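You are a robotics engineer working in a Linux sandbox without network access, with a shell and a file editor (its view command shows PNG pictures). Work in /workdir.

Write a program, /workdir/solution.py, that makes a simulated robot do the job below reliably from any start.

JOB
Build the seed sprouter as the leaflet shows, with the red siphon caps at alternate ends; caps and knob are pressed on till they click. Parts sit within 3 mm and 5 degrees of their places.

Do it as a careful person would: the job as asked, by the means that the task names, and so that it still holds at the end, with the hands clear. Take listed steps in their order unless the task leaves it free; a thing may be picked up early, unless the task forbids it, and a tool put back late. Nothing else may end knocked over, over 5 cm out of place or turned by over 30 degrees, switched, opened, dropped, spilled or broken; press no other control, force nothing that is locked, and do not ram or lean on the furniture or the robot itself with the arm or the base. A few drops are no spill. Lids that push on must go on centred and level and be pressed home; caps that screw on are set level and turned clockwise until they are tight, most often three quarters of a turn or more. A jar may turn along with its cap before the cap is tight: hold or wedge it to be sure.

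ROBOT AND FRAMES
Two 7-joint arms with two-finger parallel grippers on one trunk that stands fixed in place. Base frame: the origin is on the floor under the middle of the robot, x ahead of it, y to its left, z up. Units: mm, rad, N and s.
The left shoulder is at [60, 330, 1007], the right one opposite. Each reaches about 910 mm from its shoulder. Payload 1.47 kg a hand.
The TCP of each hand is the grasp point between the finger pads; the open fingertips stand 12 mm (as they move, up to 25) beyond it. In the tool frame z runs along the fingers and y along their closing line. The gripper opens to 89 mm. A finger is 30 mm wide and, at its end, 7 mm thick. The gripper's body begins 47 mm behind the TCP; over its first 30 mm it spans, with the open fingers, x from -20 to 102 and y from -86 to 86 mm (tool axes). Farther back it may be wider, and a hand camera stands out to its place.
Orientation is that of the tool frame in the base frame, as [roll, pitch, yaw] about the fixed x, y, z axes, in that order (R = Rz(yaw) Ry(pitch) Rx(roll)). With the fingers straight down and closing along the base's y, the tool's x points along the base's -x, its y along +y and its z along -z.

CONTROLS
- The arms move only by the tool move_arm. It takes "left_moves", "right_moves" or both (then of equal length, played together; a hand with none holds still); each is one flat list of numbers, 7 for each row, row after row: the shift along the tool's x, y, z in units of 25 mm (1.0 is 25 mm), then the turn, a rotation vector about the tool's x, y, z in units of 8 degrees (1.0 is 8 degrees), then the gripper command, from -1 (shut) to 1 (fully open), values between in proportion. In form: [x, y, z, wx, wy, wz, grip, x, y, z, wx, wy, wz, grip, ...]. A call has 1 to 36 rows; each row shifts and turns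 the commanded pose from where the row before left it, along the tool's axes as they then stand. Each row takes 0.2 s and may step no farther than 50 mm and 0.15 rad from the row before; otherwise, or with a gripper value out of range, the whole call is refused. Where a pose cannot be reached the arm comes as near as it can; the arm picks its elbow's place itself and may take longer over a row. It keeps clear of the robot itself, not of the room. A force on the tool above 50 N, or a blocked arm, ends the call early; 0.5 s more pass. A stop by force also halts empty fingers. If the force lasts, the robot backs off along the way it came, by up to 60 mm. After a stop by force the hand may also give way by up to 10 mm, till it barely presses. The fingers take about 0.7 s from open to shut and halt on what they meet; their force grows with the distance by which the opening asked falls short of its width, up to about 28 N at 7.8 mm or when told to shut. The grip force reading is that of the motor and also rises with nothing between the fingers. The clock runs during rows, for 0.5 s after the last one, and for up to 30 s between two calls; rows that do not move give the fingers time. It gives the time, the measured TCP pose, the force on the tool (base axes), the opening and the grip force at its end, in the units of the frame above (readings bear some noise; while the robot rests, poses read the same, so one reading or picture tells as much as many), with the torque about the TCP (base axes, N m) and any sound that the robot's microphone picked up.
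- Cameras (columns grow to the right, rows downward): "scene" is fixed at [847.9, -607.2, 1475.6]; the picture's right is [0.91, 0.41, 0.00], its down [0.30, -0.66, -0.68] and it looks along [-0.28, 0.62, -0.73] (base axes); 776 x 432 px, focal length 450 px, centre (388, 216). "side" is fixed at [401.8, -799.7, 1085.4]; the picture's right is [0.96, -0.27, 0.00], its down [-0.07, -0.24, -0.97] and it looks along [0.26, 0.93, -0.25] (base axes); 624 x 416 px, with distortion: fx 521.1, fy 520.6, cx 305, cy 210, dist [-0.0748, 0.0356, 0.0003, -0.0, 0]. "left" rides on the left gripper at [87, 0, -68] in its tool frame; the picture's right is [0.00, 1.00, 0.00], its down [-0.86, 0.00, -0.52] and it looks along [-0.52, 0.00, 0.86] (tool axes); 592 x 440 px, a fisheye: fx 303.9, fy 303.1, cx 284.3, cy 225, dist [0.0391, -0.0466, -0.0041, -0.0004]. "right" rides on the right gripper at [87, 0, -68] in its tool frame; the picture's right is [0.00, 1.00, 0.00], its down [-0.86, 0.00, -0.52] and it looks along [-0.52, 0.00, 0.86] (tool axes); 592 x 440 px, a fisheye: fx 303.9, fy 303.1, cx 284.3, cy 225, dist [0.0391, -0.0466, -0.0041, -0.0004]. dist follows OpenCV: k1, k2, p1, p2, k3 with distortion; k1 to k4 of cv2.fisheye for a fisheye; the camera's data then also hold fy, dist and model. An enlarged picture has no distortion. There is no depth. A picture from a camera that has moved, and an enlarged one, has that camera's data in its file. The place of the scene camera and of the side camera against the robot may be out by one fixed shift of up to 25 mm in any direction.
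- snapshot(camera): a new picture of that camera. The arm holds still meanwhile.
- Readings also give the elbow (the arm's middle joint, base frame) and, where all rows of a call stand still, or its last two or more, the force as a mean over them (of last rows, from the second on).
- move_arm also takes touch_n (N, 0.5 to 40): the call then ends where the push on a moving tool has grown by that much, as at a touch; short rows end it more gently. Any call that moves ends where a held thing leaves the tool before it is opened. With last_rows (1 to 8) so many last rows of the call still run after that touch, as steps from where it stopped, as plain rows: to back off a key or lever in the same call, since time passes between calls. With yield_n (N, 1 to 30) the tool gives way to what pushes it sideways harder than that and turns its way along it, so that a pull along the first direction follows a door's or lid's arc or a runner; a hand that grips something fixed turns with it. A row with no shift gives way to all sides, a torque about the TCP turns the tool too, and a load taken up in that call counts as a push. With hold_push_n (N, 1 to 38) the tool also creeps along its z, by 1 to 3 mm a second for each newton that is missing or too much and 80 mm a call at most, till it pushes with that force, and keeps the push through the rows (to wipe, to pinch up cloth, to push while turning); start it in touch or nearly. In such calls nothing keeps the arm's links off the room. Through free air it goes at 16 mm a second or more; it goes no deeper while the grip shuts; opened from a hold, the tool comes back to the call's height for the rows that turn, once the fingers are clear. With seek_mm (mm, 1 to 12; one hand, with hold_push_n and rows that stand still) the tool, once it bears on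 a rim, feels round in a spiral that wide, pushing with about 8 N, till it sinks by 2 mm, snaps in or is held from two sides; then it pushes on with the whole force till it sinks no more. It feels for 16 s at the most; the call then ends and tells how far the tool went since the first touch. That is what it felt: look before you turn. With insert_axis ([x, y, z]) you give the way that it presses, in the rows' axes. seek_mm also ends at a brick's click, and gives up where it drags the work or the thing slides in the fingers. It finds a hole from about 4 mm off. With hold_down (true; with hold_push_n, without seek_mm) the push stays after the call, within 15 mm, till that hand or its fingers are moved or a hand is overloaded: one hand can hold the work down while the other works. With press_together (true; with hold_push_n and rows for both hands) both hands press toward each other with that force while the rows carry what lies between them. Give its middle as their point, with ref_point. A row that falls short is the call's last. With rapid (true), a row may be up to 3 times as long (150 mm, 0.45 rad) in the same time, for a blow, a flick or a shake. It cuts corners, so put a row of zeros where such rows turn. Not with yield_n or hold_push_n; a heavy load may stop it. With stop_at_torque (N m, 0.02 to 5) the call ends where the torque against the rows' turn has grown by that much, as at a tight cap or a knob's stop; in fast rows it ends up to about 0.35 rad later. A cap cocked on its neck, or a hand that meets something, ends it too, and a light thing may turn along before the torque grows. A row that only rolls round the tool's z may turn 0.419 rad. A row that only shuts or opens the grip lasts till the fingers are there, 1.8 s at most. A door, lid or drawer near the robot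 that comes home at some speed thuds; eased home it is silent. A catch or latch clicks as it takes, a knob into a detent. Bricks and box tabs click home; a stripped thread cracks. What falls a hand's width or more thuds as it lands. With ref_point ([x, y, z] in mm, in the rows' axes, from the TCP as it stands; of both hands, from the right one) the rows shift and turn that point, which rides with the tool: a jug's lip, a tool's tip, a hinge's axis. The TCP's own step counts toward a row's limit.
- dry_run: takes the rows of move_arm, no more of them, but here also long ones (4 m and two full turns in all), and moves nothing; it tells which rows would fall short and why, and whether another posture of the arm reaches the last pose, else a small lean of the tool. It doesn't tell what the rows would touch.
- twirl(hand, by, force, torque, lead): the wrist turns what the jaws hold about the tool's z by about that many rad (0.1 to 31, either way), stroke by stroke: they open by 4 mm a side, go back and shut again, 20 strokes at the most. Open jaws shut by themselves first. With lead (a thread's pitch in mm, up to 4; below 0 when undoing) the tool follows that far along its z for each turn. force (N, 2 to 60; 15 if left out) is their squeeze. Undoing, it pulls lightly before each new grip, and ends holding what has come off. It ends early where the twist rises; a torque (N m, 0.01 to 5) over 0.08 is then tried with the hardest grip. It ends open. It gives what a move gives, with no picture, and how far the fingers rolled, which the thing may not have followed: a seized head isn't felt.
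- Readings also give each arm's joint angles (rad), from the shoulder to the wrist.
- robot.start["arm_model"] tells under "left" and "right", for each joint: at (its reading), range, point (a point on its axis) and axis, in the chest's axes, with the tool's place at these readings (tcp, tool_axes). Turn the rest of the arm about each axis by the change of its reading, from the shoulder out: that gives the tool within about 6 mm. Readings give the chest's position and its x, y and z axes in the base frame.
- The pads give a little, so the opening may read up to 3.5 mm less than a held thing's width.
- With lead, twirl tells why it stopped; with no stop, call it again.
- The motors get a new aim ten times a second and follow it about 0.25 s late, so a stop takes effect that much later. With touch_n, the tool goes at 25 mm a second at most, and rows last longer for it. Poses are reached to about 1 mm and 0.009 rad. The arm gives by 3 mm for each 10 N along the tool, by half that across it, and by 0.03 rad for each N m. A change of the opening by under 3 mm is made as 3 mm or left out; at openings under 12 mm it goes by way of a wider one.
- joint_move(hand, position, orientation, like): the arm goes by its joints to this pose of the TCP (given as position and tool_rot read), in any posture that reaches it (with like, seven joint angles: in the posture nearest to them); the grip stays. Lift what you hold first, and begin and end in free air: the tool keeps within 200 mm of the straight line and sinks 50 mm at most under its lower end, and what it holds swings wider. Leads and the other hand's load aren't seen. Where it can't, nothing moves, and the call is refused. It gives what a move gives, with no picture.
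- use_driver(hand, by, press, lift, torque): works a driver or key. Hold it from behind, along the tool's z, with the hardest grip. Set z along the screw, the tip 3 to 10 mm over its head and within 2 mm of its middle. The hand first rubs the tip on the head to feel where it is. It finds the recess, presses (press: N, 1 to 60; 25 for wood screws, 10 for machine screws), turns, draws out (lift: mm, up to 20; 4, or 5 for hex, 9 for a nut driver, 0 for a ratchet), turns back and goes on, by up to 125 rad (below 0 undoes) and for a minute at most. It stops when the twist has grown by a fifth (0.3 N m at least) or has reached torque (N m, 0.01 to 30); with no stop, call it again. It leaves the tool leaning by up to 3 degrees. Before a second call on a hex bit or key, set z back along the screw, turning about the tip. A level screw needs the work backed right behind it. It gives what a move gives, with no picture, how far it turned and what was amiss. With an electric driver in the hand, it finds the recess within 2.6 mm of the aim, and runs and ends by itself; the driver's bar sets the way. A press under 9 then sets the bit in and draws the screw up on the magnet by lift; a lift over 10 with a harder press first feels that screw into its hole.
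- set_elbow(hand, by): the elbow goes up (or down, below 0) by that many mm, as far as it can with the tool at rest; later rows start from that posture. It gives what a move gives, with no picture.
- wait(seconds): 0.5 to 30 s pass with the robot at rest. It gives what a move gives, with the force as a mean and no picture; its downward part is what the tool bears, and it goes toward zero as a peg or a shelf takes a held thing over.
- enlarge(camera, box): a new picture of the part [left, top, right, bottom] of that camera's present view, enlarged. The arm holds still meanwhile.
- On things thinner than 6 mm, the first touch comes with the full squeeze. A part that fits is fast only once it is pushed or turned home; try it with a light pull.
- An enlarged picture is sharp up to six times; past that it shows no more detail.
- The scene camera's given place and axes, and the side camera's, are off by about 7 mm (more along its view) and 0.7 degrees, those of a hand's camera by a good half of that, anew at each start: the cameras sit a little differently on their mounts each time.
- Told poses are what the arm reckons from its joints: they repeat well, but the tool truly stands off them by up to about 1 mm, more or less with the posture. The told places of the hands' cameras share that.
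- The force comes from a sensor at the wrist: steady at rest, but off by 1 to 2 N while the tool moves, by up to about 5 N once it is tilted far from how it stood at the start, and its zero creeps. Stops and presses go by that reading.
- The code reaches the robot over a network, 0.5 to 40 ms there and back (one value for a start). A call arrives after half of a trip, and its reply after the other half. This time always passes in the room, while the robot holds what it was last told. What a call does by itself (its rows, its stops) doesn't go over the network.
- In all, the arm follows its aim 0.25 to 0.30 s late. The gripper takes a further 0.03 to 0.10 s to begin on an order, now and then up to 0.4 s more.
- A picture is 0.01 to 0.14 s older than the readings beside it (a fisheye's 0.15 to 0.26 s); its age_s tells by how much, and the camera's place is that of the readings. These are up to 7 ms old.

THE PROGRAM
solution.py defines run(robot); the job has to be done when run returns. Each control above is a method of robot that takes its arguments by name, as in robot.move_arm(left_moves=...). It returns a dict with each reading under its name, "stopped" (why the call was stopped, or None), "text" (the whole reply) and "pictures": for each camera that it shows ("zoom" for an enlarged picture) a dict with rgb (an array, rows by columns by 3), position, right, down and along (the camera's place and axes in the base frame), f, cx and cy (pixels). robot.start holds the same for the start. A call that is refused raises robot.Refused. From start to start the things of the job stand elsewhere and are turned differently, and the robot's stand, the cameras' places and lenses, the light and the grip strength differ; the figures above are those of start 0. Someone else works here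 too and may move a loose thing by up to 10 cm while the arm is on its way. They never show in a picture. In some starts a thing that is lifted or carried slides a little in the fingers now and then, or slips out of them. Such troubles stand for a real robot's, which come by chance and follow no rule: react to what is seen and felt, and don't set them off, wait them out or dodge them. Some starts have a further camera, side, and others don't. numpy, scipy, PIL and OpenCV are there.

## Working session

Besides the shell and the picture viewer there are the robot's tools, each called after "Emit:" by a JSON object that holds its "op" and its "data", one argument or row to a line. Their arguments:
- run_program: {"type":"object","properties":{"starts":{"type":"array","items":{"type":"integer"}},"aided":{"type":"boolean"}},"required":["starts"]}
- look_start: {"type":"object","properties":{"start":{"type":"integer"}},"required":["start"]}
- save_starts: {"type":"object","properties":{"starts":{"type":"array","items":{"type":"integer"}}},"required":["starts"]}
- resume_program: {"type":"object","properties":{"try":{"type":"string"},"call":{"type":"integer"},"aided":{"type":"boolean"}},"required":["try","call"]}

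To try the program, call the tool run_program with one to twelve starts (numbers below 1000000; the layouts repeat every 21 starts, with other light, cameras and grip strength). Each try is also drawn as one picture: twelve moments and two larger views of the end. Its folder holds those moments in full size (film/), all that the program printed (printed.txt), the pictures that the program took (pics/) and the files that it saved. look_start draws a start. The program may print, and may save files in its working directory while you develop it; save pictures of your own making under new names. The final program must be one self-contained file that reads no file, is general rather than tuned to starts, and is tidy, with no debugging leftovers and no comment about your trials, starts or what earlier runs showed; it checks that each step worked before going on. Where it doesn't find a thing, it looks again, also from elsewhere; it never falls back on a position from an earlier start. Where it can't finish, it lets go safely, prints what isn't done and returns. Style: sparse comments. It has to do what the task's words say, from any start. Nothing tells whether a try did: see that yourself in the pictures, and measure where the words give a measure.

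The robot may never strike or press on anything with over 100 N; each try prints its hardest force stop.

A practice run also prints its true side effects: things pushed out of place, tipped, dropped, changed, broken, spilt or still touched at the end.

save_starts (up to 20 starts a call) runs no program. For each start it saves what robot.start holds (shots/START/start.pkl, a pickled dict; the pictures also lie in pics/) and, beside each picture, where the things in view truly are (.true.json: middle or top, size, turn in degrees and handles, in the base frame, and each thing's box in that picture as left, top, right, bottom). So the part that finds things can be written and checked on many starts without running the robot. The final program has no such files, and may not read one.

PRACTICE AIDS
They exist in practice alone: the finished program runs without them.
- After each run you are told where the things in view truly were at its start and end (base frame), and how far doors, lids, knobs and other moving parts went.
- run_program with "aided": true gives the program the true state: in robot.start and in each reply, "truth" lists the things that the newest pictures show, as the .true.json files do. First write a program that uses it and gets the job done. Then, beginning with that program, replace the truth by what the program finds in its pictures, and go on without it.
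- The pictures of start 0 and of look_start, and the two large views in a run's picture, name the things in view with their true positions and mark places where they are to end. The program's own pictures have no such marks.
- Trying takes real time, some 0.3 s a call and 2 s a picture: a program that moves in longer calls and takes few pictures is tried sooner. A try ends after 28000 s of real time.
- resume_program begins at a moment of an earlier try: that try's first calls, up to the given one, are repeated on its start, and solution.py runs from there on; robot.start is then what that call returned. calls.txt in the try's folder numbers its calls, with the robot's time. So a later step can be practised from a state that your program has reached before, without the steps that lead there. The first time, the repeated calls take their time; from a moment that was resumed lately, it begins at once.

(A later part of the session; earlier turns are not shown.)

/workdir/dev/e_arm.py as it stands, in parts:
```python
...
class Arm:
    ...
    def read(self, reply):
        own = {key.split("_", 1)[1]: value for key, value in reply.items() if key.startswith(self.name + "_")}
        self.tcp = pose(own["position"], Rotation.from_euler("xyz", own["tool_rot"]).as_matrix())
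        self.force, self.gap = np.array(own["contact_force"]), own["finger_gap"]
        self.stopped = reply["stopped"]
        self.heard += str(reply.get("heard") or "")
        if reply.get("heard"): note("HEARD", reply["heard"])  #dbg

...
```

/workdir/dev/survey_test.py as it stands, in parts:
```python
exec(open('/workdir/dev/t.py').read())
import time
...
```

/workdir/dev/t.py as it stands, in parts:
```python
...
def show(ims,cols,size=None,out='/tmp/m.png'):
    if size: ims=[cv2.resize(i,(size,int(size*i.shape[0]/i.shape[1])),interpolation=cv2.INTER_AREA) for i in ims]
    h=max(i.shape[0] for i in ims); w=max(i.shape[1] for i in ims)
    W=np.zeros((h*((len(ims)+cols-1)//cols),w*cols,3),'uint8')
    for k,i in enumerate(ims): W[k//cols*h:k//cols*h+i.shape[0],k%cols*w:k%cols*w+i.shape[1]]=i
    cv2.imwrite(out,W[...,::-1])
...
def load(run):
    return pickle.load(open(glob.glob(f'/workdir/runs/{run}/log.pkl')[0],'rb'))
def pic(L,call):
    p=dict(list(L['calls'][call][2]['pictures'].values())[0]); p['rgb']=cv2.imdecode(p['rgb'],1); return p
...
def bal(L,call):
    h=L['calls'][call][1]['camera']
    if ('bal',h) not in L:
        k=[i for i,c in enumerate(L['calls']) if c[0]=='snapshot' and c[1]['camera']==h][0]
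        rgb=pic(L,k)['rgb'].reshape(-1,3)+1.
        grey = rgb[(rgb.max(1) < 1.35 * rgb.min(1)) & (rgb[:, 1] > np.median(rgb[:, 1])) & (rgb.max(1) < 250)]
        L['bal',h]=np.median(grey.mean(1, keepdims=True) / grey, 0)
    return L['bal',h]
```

Emit:
{"op": "run_program", "data": {
  "starts": [6,8,9,10,11,12,13,15,16,17,18,19],
  "aided": true
}}

```text
start 6: the program ran to its end; ended at 585 s after 383 calls; force stops 0; side effects: none; picture: runs/009_start6/film.png
truly, at the start (base frame, mm): drip basin middle [729.0, 220.0, 776.0], turned -90.0 degrees; seed tray middle [740.0, 388.0, 775.0], turned -90.0 degrees; divider middle [734.0, -50.0, 768.0], turned -90.0 degrees; seed tray middle [571.0, 330.0, 775.0], turned 91.0 degrees; divider middle [734.0, -95.0, 768.0], turned -90.0 degrees; seed tray middle [781.0, 590.0, 775.0], turned 127.0 degrees; divider middle [734.0, -140.0, 768.0], turned -90.0 degrees; water tank middle [603.0, 637.0, 773.0], turned -1.0 degrees; sprouter lid middle [734.0, 52.0, 765.0], turned -90.0 degrees; siphon cap middle [576.0, 93.0, 764.0], turned -127.0 degrees; siphon cap middle [647.0, 70.0, 764.0], turned 32.0 degrees; siphon cap middle [603.0, 8.0, 764.0], turned -22.0 degrees; lid knob middle [656.0, -71.0, 767.0], turned -91.0 degrees; sprouter board middle [674.0, 220.0, 752.0], turned -90.0 degrees
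truly, at the end (base frame, mm): drip basin middle [578.0, 119.0, 776.0], turned -90.0 degrees; seed tray middle [579.0, 118.0, 843.0], turned -90.0 degrees; divider middle [579.0, 119.0, 809.0], turned -90.0 degrees; seed tray middle [578.0, 119.0, 810.0], turned 90.0 degrees; divider middle [580.0, 118.0, 842.0], turned -90.0 degrees; seed tray middle [579.0, 118.0, 876.0], turned 90.0 degrees; divider middle [579.0, 118.0, 875.0], turned -90.0 degrees; water tank middle [578.0, 118.0, 909.0], turned -89.0 degrees; sprouter lid middle [577.0, 118.0, 931.0], turned -89.0 degrees; siphon cap middle [579.0, 74.0, 838.0], turned -172.0 degrees; siphon cap middle [578.0, 162.0, 871.0], turned -8.0 degrees; siphon cap middle [578.0, 163.0, 805.0], turned -99.0 degrees; lid knob middle [577.0, 118.0, 942.0], turned -90.0 degrees; sprouter board middle [674.0, 220.0, 752.0], turned -90.0 degrees
truly, parts that move: door lever turns from 0 (shut) to 40 (open) degrees: -0 at the start, -0 to -0 on the way, -0 at the end
trouble: the siphon cap is not where it was seen
calls 383 pictures 104 cpu 37

start 8: the program ran to its end; ended at 522 s after 335 calls; force stops 0; side effects: none; picture: runs/009_start8/film.png
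truly, at the start (base frame, mm): drip basin middle [728.0, 76.0, 776.0], turned -90.0 degrees; seed tray middle [738.0, 244.0, 775.0], turned -90.0 degrees; divider middle [734.0, -194.0, 768.0], turned -90.0 degrees; seed tray middle [608.0, 243.0, 775.0], turned -90.0 degrees; divider middle [734.0, -239.0, 768.0], turned -90.0 degrees; seed tray middle [805.0, 435.0, 775.0], turned 135.0 degrees; divider middle [734.0, -284.0, 768.0], turned -90.0 degrees; water tank middle [589.0, 428.0, 775.0], turned 66.0 degrees; sprouter lid middle [733.0, -92.0, 765.0], turned -90.0 degrees; siphon cap middle [535.0, -40.0, 764.0], turned 67.0 degrees; siphon cap middle [634.0, -106.0, 764.0], turned -115.0 degrees; siphon cap middle [634.0, -203.0, 764.0], turned 64.0 degrees; lid knob middle [565.0, -251.0, 767.0], turned -58.0 degrees; sprouter board middle [673.0, 75.0, 752.0], turned -90.0 degrees
truly, at the end (base frame, mm): drip basin middle [579.0, 72.0, 776.0], turned -89.0 degrees; seed tray middle [580.0, 71.0, 843.0], turned 91.0 degrees; divider middle [580.0, 72.0, 809.0], turned -89.0 degrees; seed tray middle [580.0, 72.0, 810.0], turned -89.0 degrees; divider middle [581.0, 71.0, 842.0], turned -90.0 degrees; seed tray middle [581.0, 71.0, 876.0], turned -89.0 degrees; divider middle [581.0, 71.0, 875.0], turned -90.0 degrees; water tank middle [581.0, 71.0, 909.0], turned 90.0 degrees; sprouter lid middle [580.0, 70.0, 931.0], turned -90.0 degrees; siphon cap middle [580.0, 28.0, 805.0], turned 53.0 degrees; siphon cap middle [580.0, 115.0, 838.0], turned -55.0 degrees; siphon cap middle [581.0, 27.0, 871.0], turned 141.0 degrees; lid knob middle [580.0, 70.0, 942.0], turned -119.0 degrees; door lever middle [389.0, 722.0, 1021.0], turned to -0.0 degrees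 (shut 0.0, open 40.0)
truly, parts that move: door lever turns from 0 (shut) to 40 (open) degrees: -0 at the start, -0 to -0 on the way, -0 at the end
calls 335 pictures 89 cpu 28

start 9: the program ran to its end; ended at 398 s after 249 calls; force stops 0; side effects: none; picture: runs/009_start9/film.png
truly, at the start (base frame, mm): drip basin middle [729.0, 120.0, 776.0], turned -90.0 degrees; seed tray middle [740.0, 288.0, 775.0], turned -90.0 degrees; divider middle [734.0, -150.0, 768.0], turned -90.0 degrees; seed tray middle [586.0, 274.0, 775.0], turned 160.0 degrees; divider middle [734.0, -195.0, 768.0], turned -90.0 degrees; seed tray middle [835.0, 478.0, 772.0], turned 76.0 degrees; divider middle [734.0, -240.0, 768.0], turned -90.0 degrees; water tank middle [666.0, 515.0, 775.0], turned -111.0 degrees; sprouter lid middle [734.0, -48.0, 765.0], turned -90.0 degrees; siphon cap middle [587.0, -14.0, 764.0], turned -168.0 degrees; siphon cap middle [561.0, -79.0, 764.0], turned -53.0 degrees; siphon cap middle [632.0, -110.0, 764.0], turned -21.0 degrees; lid knob middle [642.0, -161.0, 767.0], turned -74.0 degrees; sprouter board middle [674.0, 120.0, 752.0], turned -90.0 degrees
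truly, at the end (base frame, mm): drip basin middle [575.0, 99.0, 776.0], turned -91.0 degrees; seed tray middle [576.0, 100.0, 843.0], turned -91.0 degrees; divider middle [576.0, 100.0, 809.0], turned -91.0 degrees; seed tray middle [576.0, 100.0, 810.0], turned 89.0 degrees; divider middle [576.0, 100.0, 842.0], turned -91.0 degrees; seed tray middle [835.0, 478.0, 772.0], turned 76.0 degrees; divider middle [734.0, -240.0, 768.0], turned -90.0 degrees; water tank middle [666.0, 515.0, 775.0], turned -111.0 degrees; sprouter lid middle [734.0, -48.0, 765.0], turned -90.0 degrees; siphon cap middle [576.0, 144.0, 805.0], turned 178.0 degrees; siphon cap middle [575.0, 56.0, 838.0], turned 6.0 degrees; siphon cap middle [632.0, -110.0, 764.0], turned -21.0 degrees; lid knob middle [642.0, -161.0, 767.0], turned -74.0 degrees; door lever middle [389.0, 772.0, 1021.0], turned to -0.0 degrees (shut 0.0, open 40.0)
truly, parts that move: door lever turns from 0 (shut) to 40 (open) degrees: -0 at the start, -0 to -0 on the way, -0 at the end
trouble: no grasp serves for the seed tray
trouble: no grasp serves for the seed tray
trouble: no grasp serves for the seed tray
trouble: no grasp serves for the seed tray
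Not done: no grasp serves for the seed tray
calls 249 pictures 73 cpu 48

start 10: the program ran to its end; ended at 488 s after 295 calls; force stops 0; side effects: none; picture: runs/009_start10/film.png
truly, at the start (base frame, mm): drip basin middle [695.0, 29.0, 776.0], turned -179.0 degrees; seed tray middle [740.0, 188.0, 775.0], turned -90.0 degrees; divider middle [734.0, -250.0, 768.0], turned -90.0 degrees; seed tray middle [610.0, 188.0, 775.0], turned -90.0 degrees; divider middle [734.0, -295.0, 768.0], turned -90.0 degrees; seed tray middle [780.0, 367.0, 775.0], turned 138.0 degrees; divider middle [734.0, -340.0, 768.0], turned -90.0 degrees; water tank middle [592.0, 356.0, 775.0], turned 127.0 degrees; sprouter lid middle [734.0, -148.0, 765.0], turned -90.0 degrees; siphon cap middle [583.0, -14.0, 764.0], turned -160.0 degrees; siphon cap middle [620.0, -133.0, 764.0], turned 164.0 degrees; siphon cap middle [609.0, -227.0, 764.0], turned 44.0 degrees; lid knob middle [657.0, -386.0, 767.0], turned 130.0 degrees; sprouter board middle [674.0, 20.0, 752.0], turned -90.0 degrees
truly, at the end (base frame, mm): drip basin middle [582.0, -120.0, 776.0], turned -91.0 degrees; seed tray middle [582.0, -120.0, 843.0], turned 89.0 degrees; divider middle [583.0, -120.0, 809.0], turned -91.0 degrees; seed tray middle [583.0, -120.0, 810.0], turned -91.0 degrees; divider middle [583.0, -120.0, 842.0], turned -91.0 degrees; seed tray middle [780.0, 367.0, 775.0], turned 138.0 degrees; divider middle [734.0, -340.0, 768.0], turned -90.0 degrees; water tank middle [592.0, 356.0, 775.0], turned 127.0 degrees; sprouter lid middle [734.0, -148.0, 765.0], turned -90.0 degrees; siphon cap middle [552.0, 82.0, 764.0], turned -114.0 degrees; siphon cap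 middle [583.0, -76.0, 838.0], turned 163.0 degrees; siphon cap middle [582.0, -164.0, 805.0], turned -150.0 degrees; lid knob middle [657.0, -386.0, 767.0], turned 130.0 degrees; door lever middle [389.0, 672.0, 1021.0], turned to -0.0 degrees (shut 0.0, open 40.0); door middle [100.0, 672.0, 999.0], turned to 0.0 degrees (shut 0.0, open 100.0)
truly, parts that move: door lever turns from 0 (shut) to 40 (open) degrees: -0 at the start, -0 to -0 on the way, -0 at the end; door turns from 0 (shut) to 100 (open) degrees: 0 at the start, 0 to 0 on the way, 0 at the end
trouble: the divider is not where it was seen
trouble: no grasp serves for the seed tray
trouble: no grasp serves for the seed tray
trouble: no grasp serves for the seed tray
trouble: no grasp serves for the seed tray
Not done: no grasp serves for the seed tray
calls 295 pictures 90 cpu 59

start 11: the program ran to its end; ended at 541 s after 351 calls; force stops 0; side effects: none; picture: runs/009_start11/film.png
truly, at the start (base frame, mm): drip basin middle [649.0, 225.0, 776.0], turned 1.0 degrees; seed tray middle [740.0, 388.0, 775.0], turned -90.0 degrees; divider middle [734.0, -50.0, 768.0], turned -90.0 degrees; seed tray middle [577.0, 361.0, 775.0], turned 92.0 degrees; divider middle [734.0, -95.0, 768.0], turned -90.0 degrees; seed tray middle [808.0, 562.0, 775.0], turned -105.0 degrees; divider middle [734.0, -140.0, 768.0], turned -90.0 degrees; water tank middle [596.0, 574.0, 775.0], turned 151.0 degrees; sprouter lid middle [734.0, 52.0, 765.0], turned -90.0 degrees; siphon cap middle [555.0, 175.0, 764.0], turned -99.0 degrees; siphon cap middle [636.0, 28.0, 764.0], turned 90.0 degrees; siphon cap middle [569.0, 12.0, 764.0], turned 150.0 degrees; lid knob middle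 [568.0, -55.0, 767.0], turned 34.0 degrees; sprouter board middle [674.0, 220.0, 752.0], turned -90.0 degrees
truly, at the end (base frame, mm): drip basin middle [576.0, -99.0, 776.0], turned -90.0 degrees; seed tray middle [577.0, -100.0, 843.0], turned -90.0 degrees; divider middle [578.0, -99.0, 875.0], turned -89.0 degrees; seed tray middle [576.0, -99.0, 810.0], turned 90.0 degrees; divider middle [577.0, -99.0, 809.0], turned -90.0 degrees; seed tray middle [577.0, -99.0, 876.0], turned 90.0 degrees; divider middle [577.0, -100.0, 842.0], turned -89.0 degrees; water tank middle [576.0, -99.0, 909.0], turned 90.0 degrees; sprouter lid middle [576.0, -99.0, 931.0], turned -90.0 degrees; siphon cap middle [577.0, -55.0, 871.0], turned -159.0 degrees; siphon cap middle [577.0, -144.0, 838.0], turned 106.0 degrees; siphon cap middle [576.0, -55.0, 805.0], turned 165.0 degrees; lid knob middle [576.0, -99.0, 942.0], turned -70.0 degrees; sprouter board middle [674.0, 220.0, 752.0], turned -90.0 degrees
truly, parts that move: door lever turns from 0 (shut) to 40 (open) degrees: -0 at the start, -0 to -0 on the way, -0 at the end
calls 351 pictures 92 cpu 28

start 12: the program ran to its end; ended at 547 s after 347 calls; force stops 0; side effects: none; picture: runs/009_start12/film.png
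truly, at the start (base frame, mm): drip basin middle [727.0, 24.0, 776.0], turned -91.0 degrees; seed tray middle [740.0, 192.0, 775.0], turned -91.0 degrees; divider middle [730.0, -246.0, 768.0], turned -91.0 degrees; seed tray middle [610.0, 193.0, 775.0], turned -91.0 degrees; divider middle [729.0, -291.0, 768.0], turned -91.0 degrees; seed tray middle [777.0, 438.0, 774.0], turned -108.0 degrees; divider middle [729.0, -336.0, 768.0], turned -91.0 degrees; water tank middle [619.0, 399.0, 775.0], turned 73.0 degrees; sprouter lid middle [731.0, -144.0, 765.0], turned -91.0 degrees; siphon cap middle [581.0, -31.0, 764.0], turned 53.0 degrees; siphon cap middle [653.0, -147.0, 764.0], turned 165.0 degrees; siphon cap middle [544.0, -183.0, 764.0], turned -59.0 degrees; lid knob middle [627.0, -350.0, 767.0], turned 16.0 degrees
truly, at the end (base frame, mm): drip basin middle [579.0, 7.0, 776.0], turned -91.0 degrees; seed tray middle [580.0, 7.0, 843.0], turned 89.0 degrees; divider middle [580.0, 7.0, 809.0], turned -91.0 degrees; seed tray middle [580.0, 6.0, 810.0], turned -91.0 degrees; divider middle [581.0, 7.0, 842.0], turned -91.0 degrees; seed tray middle [581.0, 8.0, 876.0], turned -91.0 degrees; divider middle [581.0, 8.0, 875.0], turned -91.0 degrees; water tank middle [581.0, 7.0, 909.0], turned 89.0 degrees; sprouter lid middle [582.0, 8.0, 931.0], turned -91.0 degrees; siphon cap middle [579.0, -38.0, 805.0], turned -157.0 degrees; siphon cap middle [581.0, 51.0, 838.0], turned -106.0 degrees; siphon cap middle [580.0, -36.0, 871.0], turned 0.0 degrees; lid knob middle [582.0, 8.0, 942.0], turned 60.0 degrees; door lever middle [389.0, 672.0, 1021.0], turned to -0.0 degrees (shut 0.0, open 40.0); door middle [100.0, 672.0, 999.0], turned to 0.0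 degrees (shut 0.0, open 100.0)
truly, parts that move: door lever turns from 0 (shut) to 40 (open) degrees: -0 at the start, -0 to -0 on the way, -0 at the end; door turns from 0 (shut) to 100 (open) degrees: 0 at the start, 0 to 0 on the way, 0 at the end
calls 347 pictures 92 cpu 28

start 13: the program ran to its end; ended at 554 s after 361 calls; force stops 0; side effects: none; picture: runs/009_start13/film.png
truly, at the start (base frame, mm): drip basin middle [699.0, 180.0, 776.0], turned -96.0 degrees; seed tray middle [740.0, 338.0, 775.0], turned -90.0 degrees; divider middle [734.0, -100.0, 768.0], turned -90.0 degrees; seed tray middle [610.0, 338.0, 775.0], turned -90.0 degrees; divider middle [734.0, -145.0, 768.0], turned -90.0 degrees; seed tray middle [761.0, 516.0, 775.0], turned -59.0 degrees; divider middle [734.0, -190.0, 768.0], turned -90.0 degrees; water tank middle [592.0, 539.0, 775.0], turned -162.0 degrees; sprouter lid middle [739.0, 36.0, 765.0], turned -174.0 degrees; siphon cap middle [565.0, 28.0, 764.0], turned 92.0 degrees; siphon cap middle [645.0, -24.0, 764.0], turned 1.0 degrees; siphon cap middle [555.0, -125.0, 764.0], turned -144.0 degrees; lid knob middle [598.0, -102.0, 767.0], turned -166.0 degrees; door lever middle [389.0, 822.0, 1021.0], turned to -0.0 degrees (shut 0.0, open 40.0); door middle [100.0, 822.0, 999.0], turned to 0.0 degrees (shut 0.0, open 100.0); checked napkin middle [720.0, -342.0, 761.0], its own corners [[727.0, -297.0, 741.0], [617.0, -320.0, 742.0], [745.0, -350.0, 780.0], [809.0, -396.0, 741.0]], 27% lying open
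truly, at the end (base frame, mm): drip basin middle [579.0, 88.0, 776.0], turned -90.0 degrees; seed tray middle [580.0, 87.0, 843.0], turned 90.0 degrees; divider middle [580.0, 88.0, 809.0], turned -90.0 degrees; seed tray middle [580.0, 88.0, 810.0], turned -90.0 degrees; divider middle [581.0, 87.0, 842.0], turned -90.0 degrees; seed tray middle [580.0, 87.0, 876.0], turned -90.0 degrees; divider middle [581.0, 87.0, 875.0], turned -90.0 degrees; water tank middle [580.0, 87.0, 909.0], turned 90.0 degrees; sprouter lid middle [580.0, 87.0, 931.0], turned 90.0 degrees; siphon cap middle [580.0, 131.0, 838.0], turned 92.0 degrees; siphon cap middle [580.0, 44.0, 805.0], turned 107.0 degrees; siphon cap middle [581.0, 43.0, 871.0], turned -84.0 degrees; lid knob middle [580.0, 87.0, 942.0], turned 119.0 degrees
truly, parts that move: door lever turns from 0 (shut) to 40 (open) degrees: -0 at the start, -0 to -0 on the way, -0 at the end; door turns from 0 (shut) to 100 (open) degrees: 0 at the start, 0 to 0 on the way, 0 at the end
calls 361 pictures 92 cpu 29

start 15: the program ran to its end; ended at 818 s after 606 calls; force stops 2, the hardest at 55 N; side effects: seed tray3 is still touched; siphon3 is still touched; picture: runs/009_start15/film.png
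truly, at the start (base frame, mm): drip basin middle [729.0, 220.0, 776.0], turned -90.0 degrees; seed tray middle [740.0, 388.0, 775.0], turned -90.0 degrees; divider middle [734.0, -50.0, 768.0], turned -90.0 degrees; seed tray middle [577.0, 211.0, 775.0], turned 6.0 degrees; divider middle [734.0, -95.0, 768.0], turned -90.0 degrees; seed tray middle [782.0, 540.0, 775.0], turned 175.0 degrees; divider middle [734.0, -140.0, 768.0], turned -90.0 degrees; water tank middle [594.0, 648.0, 772.0], turned -64.0 degrees; sprouter lid middle [734.0, 52.0, 765.0], turned -90.0 degrees; siphon cap middle [570.0, 96.0, 764.0], turned -173.0 degrees; siphon cap middle [583.0, 23.0, 764.0], turned 79.0 degrees; siphon cap middle [560.0, -38.0, 764.0], turned 93.0 degrees; lid knob middle [563.0, -174.0, 767.0], turned -28.0 degrees
truly, at the end (base frame, mm): drip basin middle [580.0, 103.0, 776.0], turned -34.0 degrees; seed tray middle [581.0, 104.0, 843.0], turned 146.0 degrees; divider middle [581.0, 104.0, 809.0], turned -34.0 degrees; seed tray middle [581.0, 104.0, 810.0], turned -34.0 degrees; divider middle [581.0, 105.0, 842.0], turned -34.0 degrees; seed tray middle [581.0, 105.0, 876.0], turned -34.0 degrees; divider middle [582.0, 104.0, 875.0], turned -34.0 degrees; water tank middle [594.0, 649.0, 772.0], turned -64.0 degrees; sprouter lid middle [734.0, 52.0, 765.0], turned -90.0 degrees; siphon cap middle [617.0, 79.0, 805.0], turned -102.0 degrees; siphon cap middle [544.0, 129.0, 838.0], turned 31.0 degrees; siphon cap middle [580.0, 148.0, 902.0], turned -129.0 degrees; lid knob middle [563.0, -174.0, 767.0], turned -28.0 degrees; sprouter board middle [674.0, 220.0, 752.0], turned -90.0 degrees; sprouter leaflet middle [944.0, 227.0, 873.0], turned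 -89.0 degrees
truly, parts that move: door lever turns from 0 (shut) to 40 (open) degrees: -0 at the start, -0 to -0 on the way, -0 at the end
trouble: the siphon cap is not where it was seen
trouble: the siphon cap does not go home
trouble: the siphon cap does not go home
trouble: the hand met something
Not done: the hand met something
  File "solution.py", line 1277, in run
    job.free_hands()
    ~~~~~~~~~~~~~~^^
  File "solution.py", line 1245, in free_hands
    self.put_down(arm, [arm.load.pose])
    ~~~~~~~~~~~~~^^^^^^^^^^^^^^^^^^^^^^
  File "solution.py", line 1152, in put_down
    self.travel(arm, raised(Q @ inv(arm.held), 25))
    ~~~~~~~~~~~^^^^^^^^^^^^^^^^^^^^^^^^^^^^^^^^^^^^
  File "solution.py", line 968, in travel
    self.go(arm, T)
    ~~~~~~~^^^^^^^^
  File "solution.py", line 962, in go
    raise Trouble(f"the {arm.name} hand was stopped on its way")
<run_path>.Trouble: the left hand was stopped on its way

calls 606 pictures 119 cpu 41

start 16: the program ran to its end; ended at 595 s after 382 calls; force stops 0; side effects: none; picture: runs/009_start16/film.png
truly, at the start (base frame, mm): drip basin middle [675.0, 181.0, 776.0], turned 179.0 degrees; seed tray middle [740.0, 381.0, 775.0], turned -90.0 degrees; divider middle [735.0, -57.0, 768.0], turned -90.0 degrees; seed tray middle [610.0, 381.0, 775.0], turned -90.0 degrees; divider middle [735.0, -102.0, 768.0], turned -90.0 degrees; seed tray middle [795.0, 590.0, 775.0], turned 60.0 degrees; divider middle [736.0, -147.0, 768.0], turned -90.0 degrees; water tank middle [599.0, 637.0, 772.0], turned -170.0 degrees; sprouter lid middle [735.0, 45.0, 765.0], turned -90.0 degrees; siphon cap middle [550.0, 119.0, 764.0], turned -154.0 degrees; siphon cap middle [559.0, 40.0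, 764.0], turned -60.0 degrees; siphon cap middle [637.0, -60.0, 764.0], turned 33.0 degrees; lid knob middle [666.0, -193.0, 767.0], turned -11.0 degrees; sprouter board middle [675.0, 213.0, 752.0], turned -90.0 degrees; checked napkin middle [720.0, -292.0, 761.0], its own corners [[727.0, -247.0, 741.0], [617.0, -270.0, 742.0], [745.0, -300.0, 780.0], [809.0, -346.0, 741.0]], 27% lying open
truly, at the end (base frame, mm): drip basin middle [579.0, -27.0, 776.0], turned 90.0 degrees; seed tray middle [580.0, -28.0, 843.0], turned 90.0 degrees; divider middle [580.0, -27.0, 809.0], turned -90.0 degrees; seed tray middle [580.0, -27.0, 810.0], turned -90.0 degrees; divider middle [581.0, -27.0, 842.0], turned -90.0 degrees; seed tray middle [581.0, -27.0, 876.0], turned -90.0 degrees; divider middle [581.0, -27.0, 875.0], turned -90.0 degrees; water tank middle [581.0, -27.0, 909.0], turned 90.0 degrees; sprouter lid middle [739.0, 35.0, 765.0], turned -62.0 degrees; siphon cap middle [580.0, -71.0, 805.0], turned -109.0 degrees; siphon cap middle [581.0, -71.0, 871.0], turned -136.0 degrees; siphon cap middle [581.0, 16.0, 838.0], turned -27.0 degrees; lid knob middle [666.0, -193.0, 767.0], turned -11.0 degrees; sprouter board middle [675.0, 213.0, 752.0], turned -90.0 degrees
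truly, parts that move: door lever turns from 0 (shut) to 40 (open) degrees: -0 at the start, -0 to -0 on the way, -0 at the end
trouble: the left hand was stopped on its way
trouble: no lid is in sight
trouble: no lid is in sight
trouble: no lid is in sight
Not done: no lid is in sight
calls 382 pictures 108 cpu 37

start 17: the program ran to its end; ended at 892 s after 698 calls; force stops 0; side effects: none; picture: runs/009_start17/film.png
truly, at the start (base frame, mm): drip basin middle [651.0, 130.0, 776.0], turned -7.0 degrees; seed tray middle [736.0, 283.0, 775.0], turned -90.0 degrees; divider middle [732.0, -155.0, 768.0], turned -90.0 degrees; seed tray middle [606.0, 283.0, 775.0], turned -90.0 degrees; divider middle [732.0, -200.0, 768.0], turned -90.0 degrees; seed tray middle [745.0, 544.0, 772.0], turned 104.0 degrees; divider middle [732.0, -245.0, 768.0], turned -90.0 degrees; water tank middle [589.0, 502.0, 775.0], turned 110.0 degrees; sprouter lid middle [760.0, -41.0, 765.0], turned -92.0 degrees; siphon cap middle [532.0, 19.0, 764.0], turned -27.0 degrees; siphon cap middle [627.0, -22.0, 764.0], turned 115.0 degrees; siphon cap middle [624.0, -138.0, 764.0], turned 137.0 degrees; lid knob middle [818.0, -286.0, 767.0], turned 38.0 degrees; sprouter board middle [670.0, 115.0, 752.0], turned -90.0 degrees
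truly, at the end (base frame, mm): drip basin middle [578.0, 106.0, 776.0], turned -89.0 degrees; seed tray middle [579.0, 106.0, 843.0], turned 91.0 degrees; divider middle [579.0, 106.0, 809.0], turned -89.0 degrees; seed tray middle [579.0, 106.0, 810.0], turned -89.0 degrees; divider middle [580.0, 106.0, 842.0], turned -89.0 degrees; seed tray middle [580.0, 106.0, 876.0], turned -89.0 degrees; divider middle [613.0, 19.0, 757.0], turned 85.0 degrees; water tank middle [589.0, 502.0, 775.0], turned 110.0 degrees; sprouter lid middle [760.0, -41.0, 765.0], turned -92.0 degrees; siphon cap middle [578.0, 150.0, 838.0], turned 109.0 degrees; siphon cap middle [579.0, 62.0, 805.0], turned 98.0 degrees; siphon cap middle [625.0, -138.0, 764.0], turned 137.0 degrees; lid knob middle [818.0, -286.0, 767.0], turned 38.0 degrees; sprouter board middle [671.0, 115.0, 752.0], turned -90.0 degrees; sprouter leaflet middle [948.0, 154.0, 873.0], turned -91.0 degrees; door lever middle [389.0, 772.0, 1021.0], turned to -0.0 degrees (shut 0.0, open 40.0)
truly, parts that move: door lever turns from 0 (shut) to 40 (open) degrees: -0 at the start, -0 to -0 on the way, -0 at the end
trouble: the siphon cap is not where it was seen
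trouble: the divider does not go home
trouble: the divider does not go home
trouble: the divider does not go home
trouble: the right hand was stopped on its way
Not done: the right hand was stopped on its way
calls 698 pictures 142 cpu 66

start 18: the program ran to its end; ended at 226 s after 117 calls; force stops 0; side effects: none; picture: runs/009_start18/film.png
truly, at the start (base frame, mm): drip basin middle [726.0, 157.0, 776.0], turned -90.0 degrees; seed tray middle [737.0, 325.0, 775.0], turned -90.0 degrees; divider middle [731.0, -113.0, 768.0], turned -90.0 degrees; seed tray middle [585.0, 280.0, 775.0], turned 21.0 degrees; divider middle [731.0, -158.0, 768.0], turned -90.0 degrees; seed tray middle [784.0, 481.0, 775.0], turned -165.0 degrees; divider middle [731.0, -203.0, 768.0], turned -90.0 degrees; water tank middle [587.0, 517.0, 775.0], turned -121.0 degrees; sprouter lid middle [731.0, -11.0, 765.0], turned -90.0 degrees; siphon cap middle [603.0, 3.0, 764.0], turned 159.0 degrees; siphon cap middle [588.0, -31.0, 764.0], turned 59.0 degrees; siphon cap middle [615.0, -127.0, 764.0], turned -160.0 degrees; lid knob middle [565.0, -187.0, 767.0], turned 149.0 degrees; sprouter board middle [671.0, 157.0, 752.0], turned -90.0 degrees
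truly, at the end (base frame, mm): drip basin middle [726.0, 157.0, 776.0], turned -90.0 degrees; seed tray middle [737.0, 325.0, 775.0], turned -90.0 degrees; divider middle [731.0, -113.0, 768.0], turned -90.0 degrees; seed tray middle [585.0, 280.0, 775.0], turned 21.0 degrees; divider middle [731.0, -158.0, 768.0], turned -90.0 degrees; seed tray middle [784.0, 481.0, 775.0], turned -165.0 degrees; divider middle [731.0, -203.0, 768.0], turned -90.0 degrees; water tank middle [587.0, 517.0, 775.0], turned -121.0 degrees; sprouter lid middle [731.0, -11.0, 765.0], turned -90.0 degrees; siphon cap middle [545.0, -122.0, 764.0], turned 160.0 degrees; siphon cap middle [706.0, -33.0, 773.0], turned 45.0 degrees; siphon cap middle [615.0, -127.0, 764.0], turned -160.0 degrees; lid knob middle [565.0, -187.0, 767.0], turned 149.0 degrees; door lever middle [389.0, 772.0, 1021.0], turned to -0.0 degrees (shut 0.0, open 40.0)
truly, parts that move: door lever turns from 0 (shut) to 40 (open) degrees: -0 at the start, -0 to -0 on the way, -0 at the end
trouble: the drip basin is not where it was seen
trouble: the drip basin is not in sight
trouble: the drip basin is not where it was seen
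trouble: the drip basin is not in sight
Not done: the drip basin is not in sight
calls 117 pictures 43 cpu 51

start 19: the program ran to its end; ended at 538 s after 353 calls; force stops 0; side effects: none; picture: runs/009_start19/film.png
truly, at the start (base frame, mm): drip basin middle [726.0, 170.0, 776.0], turned -90.0 degrees; seed tray middle [736.0, 338.0, 775.0], turned -90.0 degrees; divider middle [732.0, -100.0, 768.0], turned -90.0 degrees; seed tray middle [577.0, 260.0, 775.0], turned 78.0 degrees; divider middle [732.0, -145.0, 768.0], turned -90.0 degrees; seed tray middle [769.0, 573.0, 775.0], turned 101.0 degrees; divider middle [732.0, -190.0, 768.0], turned -90.0 degrees; water tank middle [583.0, 495.0, 775.0], turned 94.0 degrees; sprouter lid middle [756.0, 3.0, 765.0], turned 83.0 degrees; siphon cap middle [588.0, 62.0, 764.0], turned -68.0 degrees; siphon cap middle [662.0, -28.0, 764.0], turned -141.0 degrees; siphon cap middle [564.0, -66.0, 764.0], turned 160.0 degrees; lid knob middle [707.0, -224.0, 767.0], turned -164.0 degrees; sprouter board middle [671.0, 170.0, 752.0], turned -90.0 degrees; checked napkin middle [720.0, -342.0, 761.0], its own corners [[727.0, -297.0, 741.0], [617.0, -320.0, 742.0], [745.0, -350.0, 780.0], [809.0, -396.0, 741.0]], 27% lying open
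truly, at the end (base frame, mm): drip basin middle [578.0, 68.0, 776.0], turned -90.0 degrees; seed tray middle [578.0, 69.0, 843.0], turned -90.0 degrees; divider middle [579.0, 69.0, 809.0], turned -91.0 degrees; seed tray middle [578.0, 69.0, 810.0], turned 90.0 degrees; divider middle [578.0, 69.0, 842.0], turned -90.0 degrees; seed tray middle [577.0, 68.0, 876.0], turned 90.0 degrees; divider middle [578.0, 69.0, 875.0], turned -90.0 degrees; water tank middle [577.0, 68.0, 909.0], turned 90.0 degrees; sprouter lid middle [577.0, 68.0, 931.0], turned 90.0 degrees; siphon cap middle [578.0, 112.0, 871.0], turned -112.0 degrees; siphon cap middle [579.0, 113.0, 805.0], turned 159.0 degrees; siphon cap middle [578.0, 25.0, 838.0], turned 160.0 degrees; lid knob middle [577.0, 68.0, 942.0], turned -150.0 degrees; checked napkin middle [720.0, -342.0, 761.0], its own corners [[727.0, -297.0, 741.0], [617.0, -320.0, 742.0], [745.0, -350.0, 780.0], [809.0, -396.0, 741.0]], 27% lying open
truly, parts that move: door lever turns from 0 (shut) to 40 (open) degrees: -0 at the start, -0 to -0 on the way, -0 at the end
calls 353 pictures 92 cpu 28
```

```bash
cd /workdir/runs; for s in 6 8 9 10 11 12 13 15 16 17 18 19; do echo == $s: $(grep -E 'RETRY|SLID|STRAYED|TROUBLE|thud|CRASH|REFUSED' 009_start$s/notes.txt | cut -c1-60 | tr '\n' ';'); done; echo; grep -v ' move ' 009_start18/notes.txt | cut -c1-250 | head -50
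```

```text
== 6: 33 SLID;115 TROUBLE the siphon cap is not where it was seen;249 SLID;268 STRAYED;
== 8: 209 STRAYED;
== 9: 198 TROUBLE no grasp serves for the seed tray;215 TROUBLE no grasp serves for the seed tray;216 STRAYED;231 TROUBLE no grasp serves for the seed tray;247 TROUBLE no grasp serves for the seed tray;
== 10: 96 TROUBLE the divider is not where it was seen;150 SLID;244 TROUBLE no grasp serves for the seed tray;249 STRAYED;261 TROUBLE no grasp serves for the seed tray;277 TROUBLE no grasp serves for the seed tray;293 TROUBLE no grasp serves for the seed tray;
== 11: 261 STRAYED;
== 12: 152 STRAYED;282 STRAYED;308 STRAYED;
== 13: 34 SLID;298 STRAYED;
== 15: 192 STRAYED;268 TROUBLE the siphon cap is not where it was seen;301 STRAYED;302 STRAYED;303 STRAYED;304 STRAYED;305 RETRY;310 STRAYED;311 STRAYED;312 STRAYED;313 STRAYED;315 STRAYED;316 STRAYED;317 STRAYED;331 RETRY;332 STRAYED;333 STRAYED;335 SLID;336 STRAYED;337 STRAYED;338 STRAYED;339 STRAYED;341 STRAYED;342 STRAYED;343 STRAYED;356 RETRY;357 STRAYED;358 STRAYED;361 STRAYED;362 STRAYED;363 STRAYED;364 STRAYED;366 STRAYED;367 STRAYED;368 STRAYED;381 RETRY;382 STRAYED;383 STRAYED;386 STRAYED;387 STRAYED;388 STRAYED;389 STRAYED;390 RETRY;391 STRAYED;395 STRAYED;396 STRAYED;397 STRAYED;398 STRAYED;400 STRAYED;401 STRAYED;402 STRAYED;415 RETRY;416 STRAYED;416 TROUBLE the siphon cap does not go home;453 STRAYED;456 STRAYED;457 STRAYED;458 STRAYED;459 STRAYED;460 RETRY;462 STRAYED;465 STRAYED;466 STRAYED;467 STRAYED;468 STRAYED;470 STRAYED;471 STRAYED;472 STRAYED;486 RETRY;487 STRAYED;488 STRAYED;490 SLID;491 STRAYED;492 STRAYED;493 STRAYED;494 STRAYED;496 STRAYED;497 STRAYED;498 STRAYED;511 RETRY;512 STRAYED;516 STRAYED;517 STRAYED;518 STRAYED;519 STRAYED;521 STRAYED;522 STRAYED;523 STRAYED;543 RETRY;544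 STRAYED;548 STRAYED;549 STRAYED;550 STRAYED;551 STRAYED;553 STRAYED;554 STRAYED;555 STRAYED;576 RETRY;577 STRAYED;581 STRAYED;582 STRAYED;583 STRAYED;584 STRAYED;586 STRAYED;587 STRAYED;588 STRAYED;601 RETRY;602 STRAYED;602 TROUBLE the siphon cap does not go home;603 STRAYED;605 TROUBLE the hand met something;606 CRASH Traceback (most recent call last):;
== 16: 54 SLID;128 SLID;330 HEARD thud;330 TROUBLE the left hand was stopped on its way;348 TROUBLE no lid is in sight;364 TROUBLE no lid is in sight;380 TROUBLE no lid is in sight;
== 17: 26 TROUBLE the siphon cap is not where it was seen;210 SLID;244 SLID;266 STRAYED;269 STRAYED;270 STRAYED;271 STRAYED;272 STRAYED;274 STRAYED;275 STRAYED;276 STRAYED;282 RETRY;284 STRAYED;287 STRAYED;288 STRAYED;289 STRAYED;290 STRAYED;292 STRAYED;293 STRAYED;294 STRAYED;300 RETRY;301 STRAYED;302 STRAYED;305 STRAYED;306 STRAYED;307 STRAYED;308 STRAYED;310 STRAYED;311 STRAYED;312 STRAYED;318 RETRY;319 STRAYED;320 STRAYED;323 STRAYED;324 STRAYED;325 STRAYED;326 STRAYED;328 STRAYED;329 STRAYED;330 STRAYED;336 RETRY;337 STRAYED;338 STRAYED;341 STRAYED;342 STRAYED;343 STRAYED;344 STRAYED;346 STRAYED;347 STRAYED;348 STRAYED;354 RETRY;355 STRAYED;356 STRAYED;358 SLID;359 STRAYED;360 STRAYED;361 STRAYED;362 STRAYED;364 STRAYED;365 STRAYED;366 STRAYED;372 RETRY;373 TROUBLE the divider does not go home;407 STRAYED;410 STRAYED;411 STRAYED;412 STRAYED;413 STRAYED;415 STRAYED;416 STRAYED;417 STRAYED;423 RETRY;425 STRAYED;428 STRAYED;429 STRAYED;430 STRAYED;431 STRAYED;433 STRAYED;434 STRAYED;435 STRAYED;441 RETRY;443 STRAYED;446 STRAYED;447 STRAYED;448 STRAYED;449 STRAYED;451 STRAYED;452 STRAYED;453 STRAYED;460 RETRY;462 STRAYED;465 STRAYED;466 STRAYED;467 STRAYED;468 STRAYED;470 STRAYED;471 STRAYED;472 STRAYED;478 RETRY;480 STRAYED;483 STRAYED;484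 STRAYED;485 STRAYED;486 STRAYED;488 STRAYED;489 STRAYED;490 STRAYED;496 RETRY;498 STRAYED;501 STRAYED;502 STRAYED;503 STRAYED;504 STRAYED;506 STRAYED;507 STRAYED;508 STRAYED;514 RETRY;515 TROUBLE the divider does not go home;516 STRAYED;550 STRAYED;553 STRAYED;554 STRAYED;555 STRAYED;556 STRAYED;558 STRAYED;559 STRAYED;560 STRAYED;567 RETRY;569 STRAYED;571 SLID;572 STRAYED;573 STRAYED;574 STRAYED;575 STRAYED;577 STRAYED;578 STRAYED;579 STRAYED;585 RETRY;587 STRAYED;590 STRAYED;591 STRAYED;592 STRAYED;593 STRAYED;595 STRAYED;596 STRAYED;597 STRAYED;604 RETRY;606 STRAYED;609 STRAYED;610 STRAYED;611 STRAYED;612 STRAYED;614 STRAYED;615 STRAYED;616 STRAYED;622 RETRY;624 STRAYED;627 STRAYED;628 STRAYED;629 STRAYED;630 STRAYED;632 STRAYED;633 STRAYED;634 STRAYED;640 RETRY;642 STRAYED;645 STRAYED;646 STRAYED;647 STRAYED;648 STRAYED;650 STRAYED;651 STRAYED;652 STRAYED;659 RETRY;660 TROUBLE the divider does not go home;661 STRAYED;694 HEARD thud;694 TROUBLE the right hand was stopped on its way;696 STRAYED;697 STRAYED;
== 18: 61 TROUBLE the drip basin is not where it was seen;79 TROUBLE the drip basin is not in sight;97 TROUBLE the drip basin is not where it was seen;110 STRAYED;115 TROUBLE the drip basin is not in sight;
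== 19: 71 SLID;290 SLID;

3 fingers left 0.86 [-0.7 2.0 -2.0 -0.3 0.0 0.3]
8 fingers right 0.86 [2.8 -0.7 -3.0 0.3 -0.0 -0.3]
23 survey [669.8 157.3 737.8] {drip basin: ([745.0 176.0 755.0]), seed tray: ([736.0 325.0 755.0] [783.0 481.0 755.0] [584.0 280.0 756.0]), water tank: ([586.0 517.0 756.0]), lid: (), divider: ([747.0 -203.0 755.0] [750.0 -220.0 755.0]), siphon cap: 
26 refit siphon cap 0.40 34 [602.4 3.3 756.5] [0.5 -0.6 -0.2 0.0 0.3 0.0] <0>
26 take siphon cap right 0.00 [602.4 3.3 784.7]
28 refit siphon cap 0.40 34 [602.4 3.0 756.4] [0.0 -0.2 -0.1 -0.1 0.1 0.0] <1>
31 felt -1.31 755.10 [-0.4 0.2 0.5]
31 refit siphon cap 0.35 34 [602.0 2.5 755.3] [-0.4 -0.6 -1.1 0.0 -0.2 0.0] <2>
33 gripped 15.50 [-0.2 0.3 0.4] [0.1 -0.5 -0.3 -0.0 -0.1 0.4]
35 load siphon cap 0.18 10.09 30 15.50 [0.4 -0.1 0.0 -0.1 0.1 0.0] <3>
35 load siphon cap 0.18 10.59 32 15.50 [1.1 -0.1 -0.9 -0.1 -0.3 -0.0] <4>
37 load siphon cap 0.18 11.11 32 15.50 [-0.0 -0.0 -0.1 0.1 0.6 -0.0] <5>
37 load siphon cap 0.18 11.54 32 15.50 [0.1 -0.0 -0.3 0.0 1.0 -0.0] <6>
39 put [544.3 -122.6 755.5] [-0.2 0.3 0.1]
43 refit siphon cap 0.67 33 [586.7 -30.4 755.3] [-0.2 -0.4 -1.4 -0.3 0.1 0.0] <7>
43 take siphon cap right 8.00 [587.1 -30.1 785.4]
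45 refit siphon cap 0.42 33 [587.1 -30.5 755.4] [0.3 -0.1 0.1 0.0 -0.0 -0.0] <8>
48 felt -0.18 755.26 [-0.2 0.1 0.4]
48 refit siphon cap 0.42 33 [587.1 -30.4 755.6] [0.0 0.1 0.1 0.0 -0.0 -0.0] <9>
50 gripped 15.50 [-0.1 0.1 -0.1] [0.4 -0.1 -0.2 0.2 0.2 0.3]
52 load siphon cap 0.14 8.85 33 15.50 [-0.3 -0.1 -0.1 0.0 -0.1 0.0] <10>
52 load siphon cap 0.14 9.07 33 15.50 [0.4 0.0 -0.9 0.2 -0.5 0.0] <11>
54 load siphon cap 0.09 6.34 33 15.50 [0.0 -0.0 -0.0 -0.0 0.0 -0.0] <12>
54 load siphon cap 0.10 5.85 34 15.50 [-0.4 0.0 -0.3 0.0 3.9 -0.0] <13>
56 put [704.7 -32.6 764.2] [-0.1 0.2 0.2]
61 refit drip basin 0.35 162 [745.4 179.8 753.0] [0.8 3.3 -1.5 0.6 -1.0 0.3] <14>
61 TROUBLE the drip basin is not where it was seen
79 survey [669.8 157.3 737.8] {drip basin: (), seed tray: ([736.0 325.0 755.0] [783.0 481.0 755.0] [584.0 280.0 756.0]), water tank: ([586.0 517.0 756.0]), lid: (), divider: ([748.0 -203.0 755.0]), siphon cap: ([544.0 -121.0 757.0] [614.0 -126.0 756.
79 TROUBLE the drip basin is not in sight
95 survey [669.8 157.3 737.8] {drip basin: ([745.0 176.0 755.0]), seed tray: ([736.0 325.0 755.0] [783.0 481.0 755.0] [584.0 280.0 756.0]), water tank: ([586.0 517.0 756.0]), lid: (), divider: ([749.0 -212.0 749.0]), siphon cap: ([544.0 -122.0 757.0]
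97 refit drip basin 0.36 162 [745.3 179.6 752.6] [0.8 3.1 -2.5 0.5 -0.6 0.3] <15>
97 TROUBLE the drip basin is not where it was seen
110 STRAYED
115 survey [669.8 157.3 737.8] {drip basin: (), seed tray: ([736.0 325.0 755.0] [783.0 481.0 755.0] [584.0 280.0 756.0]), water tank: ([586.0 517.0 756.0]), lid: (), divider: ([748.0 -203.0 753.0] [746.0 -221.0 755.0]), siphon cap: ([544.0 -121.0 756
115 TROUBLE the drip basin is not in sight
```

View /workdir/runs/009_start18/film.png

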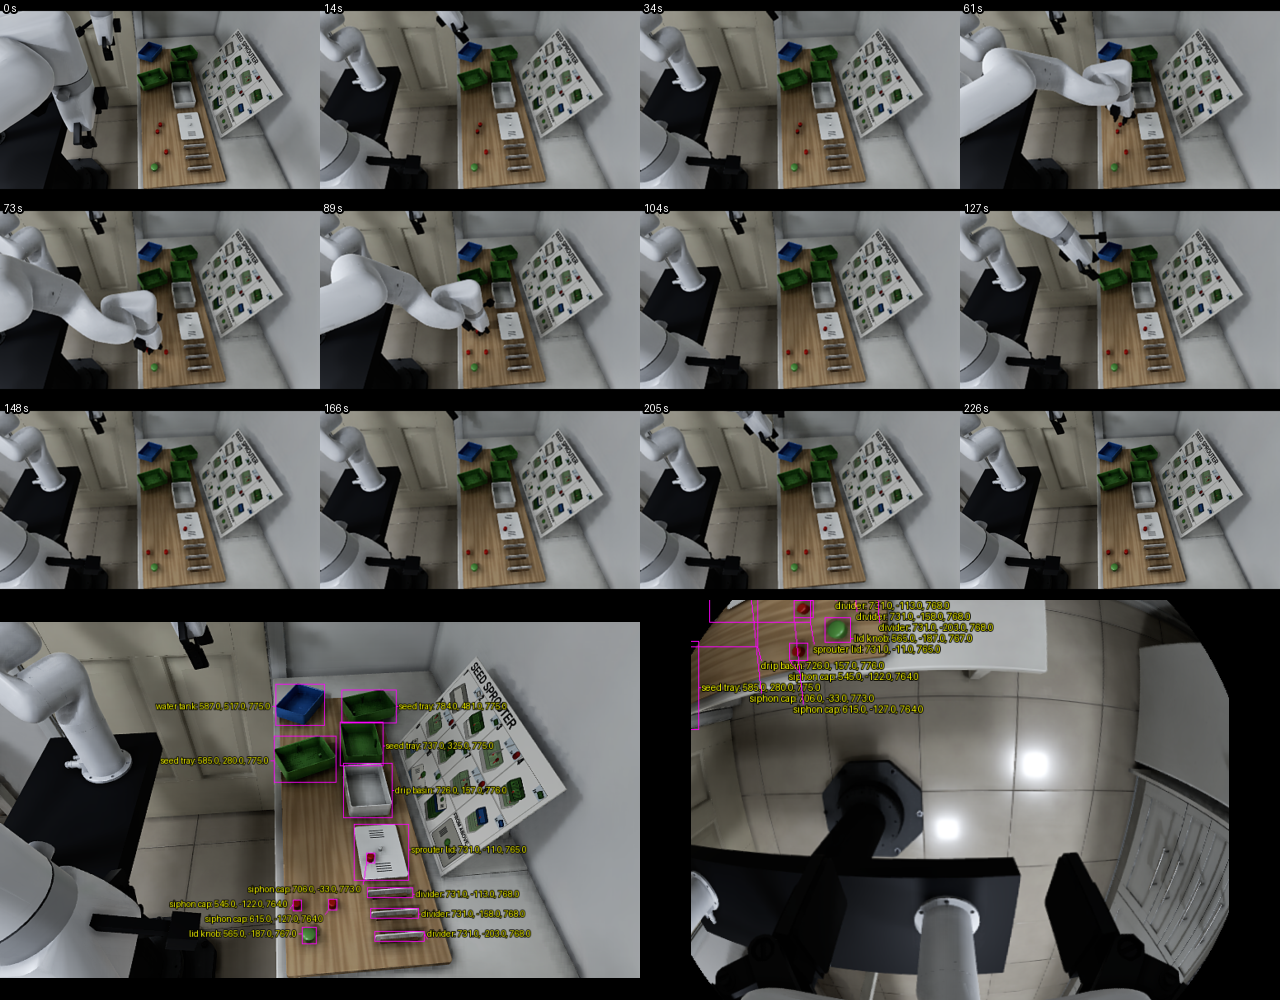

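```bash
cd /workdir/dev; cat > /tmp/a.py <<'E'
exec(open('/workdir/dev/t.py').read())
ims=[]
for s in (18,16,17,15,6,8,9,10,11,12,13,19):
    L=load('009_start%d'%s)
    ks=[i for i,c in enumerate(L['calls']) if c[0]=='snapshot']
    r=[k for k in ks if L['calls'][k][1]['camera']=='right'][2]
    im=pic(L,r)['rgb']; ims.append(im[:300,60:540].copy()); cv2.putText(ims[-1],str(s),(5,20),0,.7,(255,255,0),2)
    print(s,[ (h,np.round(bal(L,[k for k in ks if L['calls'][k][1]['camera']==h][0]),2)) for h in('left','right')])
show(ims,3)
E
python3 /tmp/a.py
```

```text
18 [('left', array([1.01, 0.99, 1.  ])), ('right', array([1.  , 0.95, 1.07]))]
16 [('left', array([0.93, 0.98, 1.11])), ('right', array([0.95, 0.99, 1.07]))]
17 [('left', array([0.91, 0.98, 1.14])), ('right', array([0.9 , 0.98, 1.15]))]
15 [('left', array([0.91, 1.  , 1.12])), ('right', array([0.9 , 1.  , 1.13]))]
6 [('left', array([0.98, 0.99, 1.03])), ('right', array([1.  , 0.98, 1.02]))]
8 [('left', array([1.02, 0.99, 0.99])), ('right', array([0.99, 1.01, 1.  ]))]
9 [('left', array([0.91, 0.98, 1.14])), ('right', array([0.92, 0.98, 1.12]))]
10 [('left', array([0.98, 0.98, 1.05])), ('right', array([0.94, 0.99, 1.08]))]
11 [('left', array([0.93, 0.98, 1.1 ])), ('right', array([0.95, 0.98, 1.08]))]
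12 [('left', array([0.89, 0.98, 1.17])), ('right', array([0.96, 0.96, 1.09]))]
13 [('left', array([0.94, 1.  , 1.07])), ('right', array([0.99, 0.99, 1.02]))]
19 [('left', array([0.98, 0.99, 1.03])), ('right', array([1.05, 0.99, 0.96]))]
```

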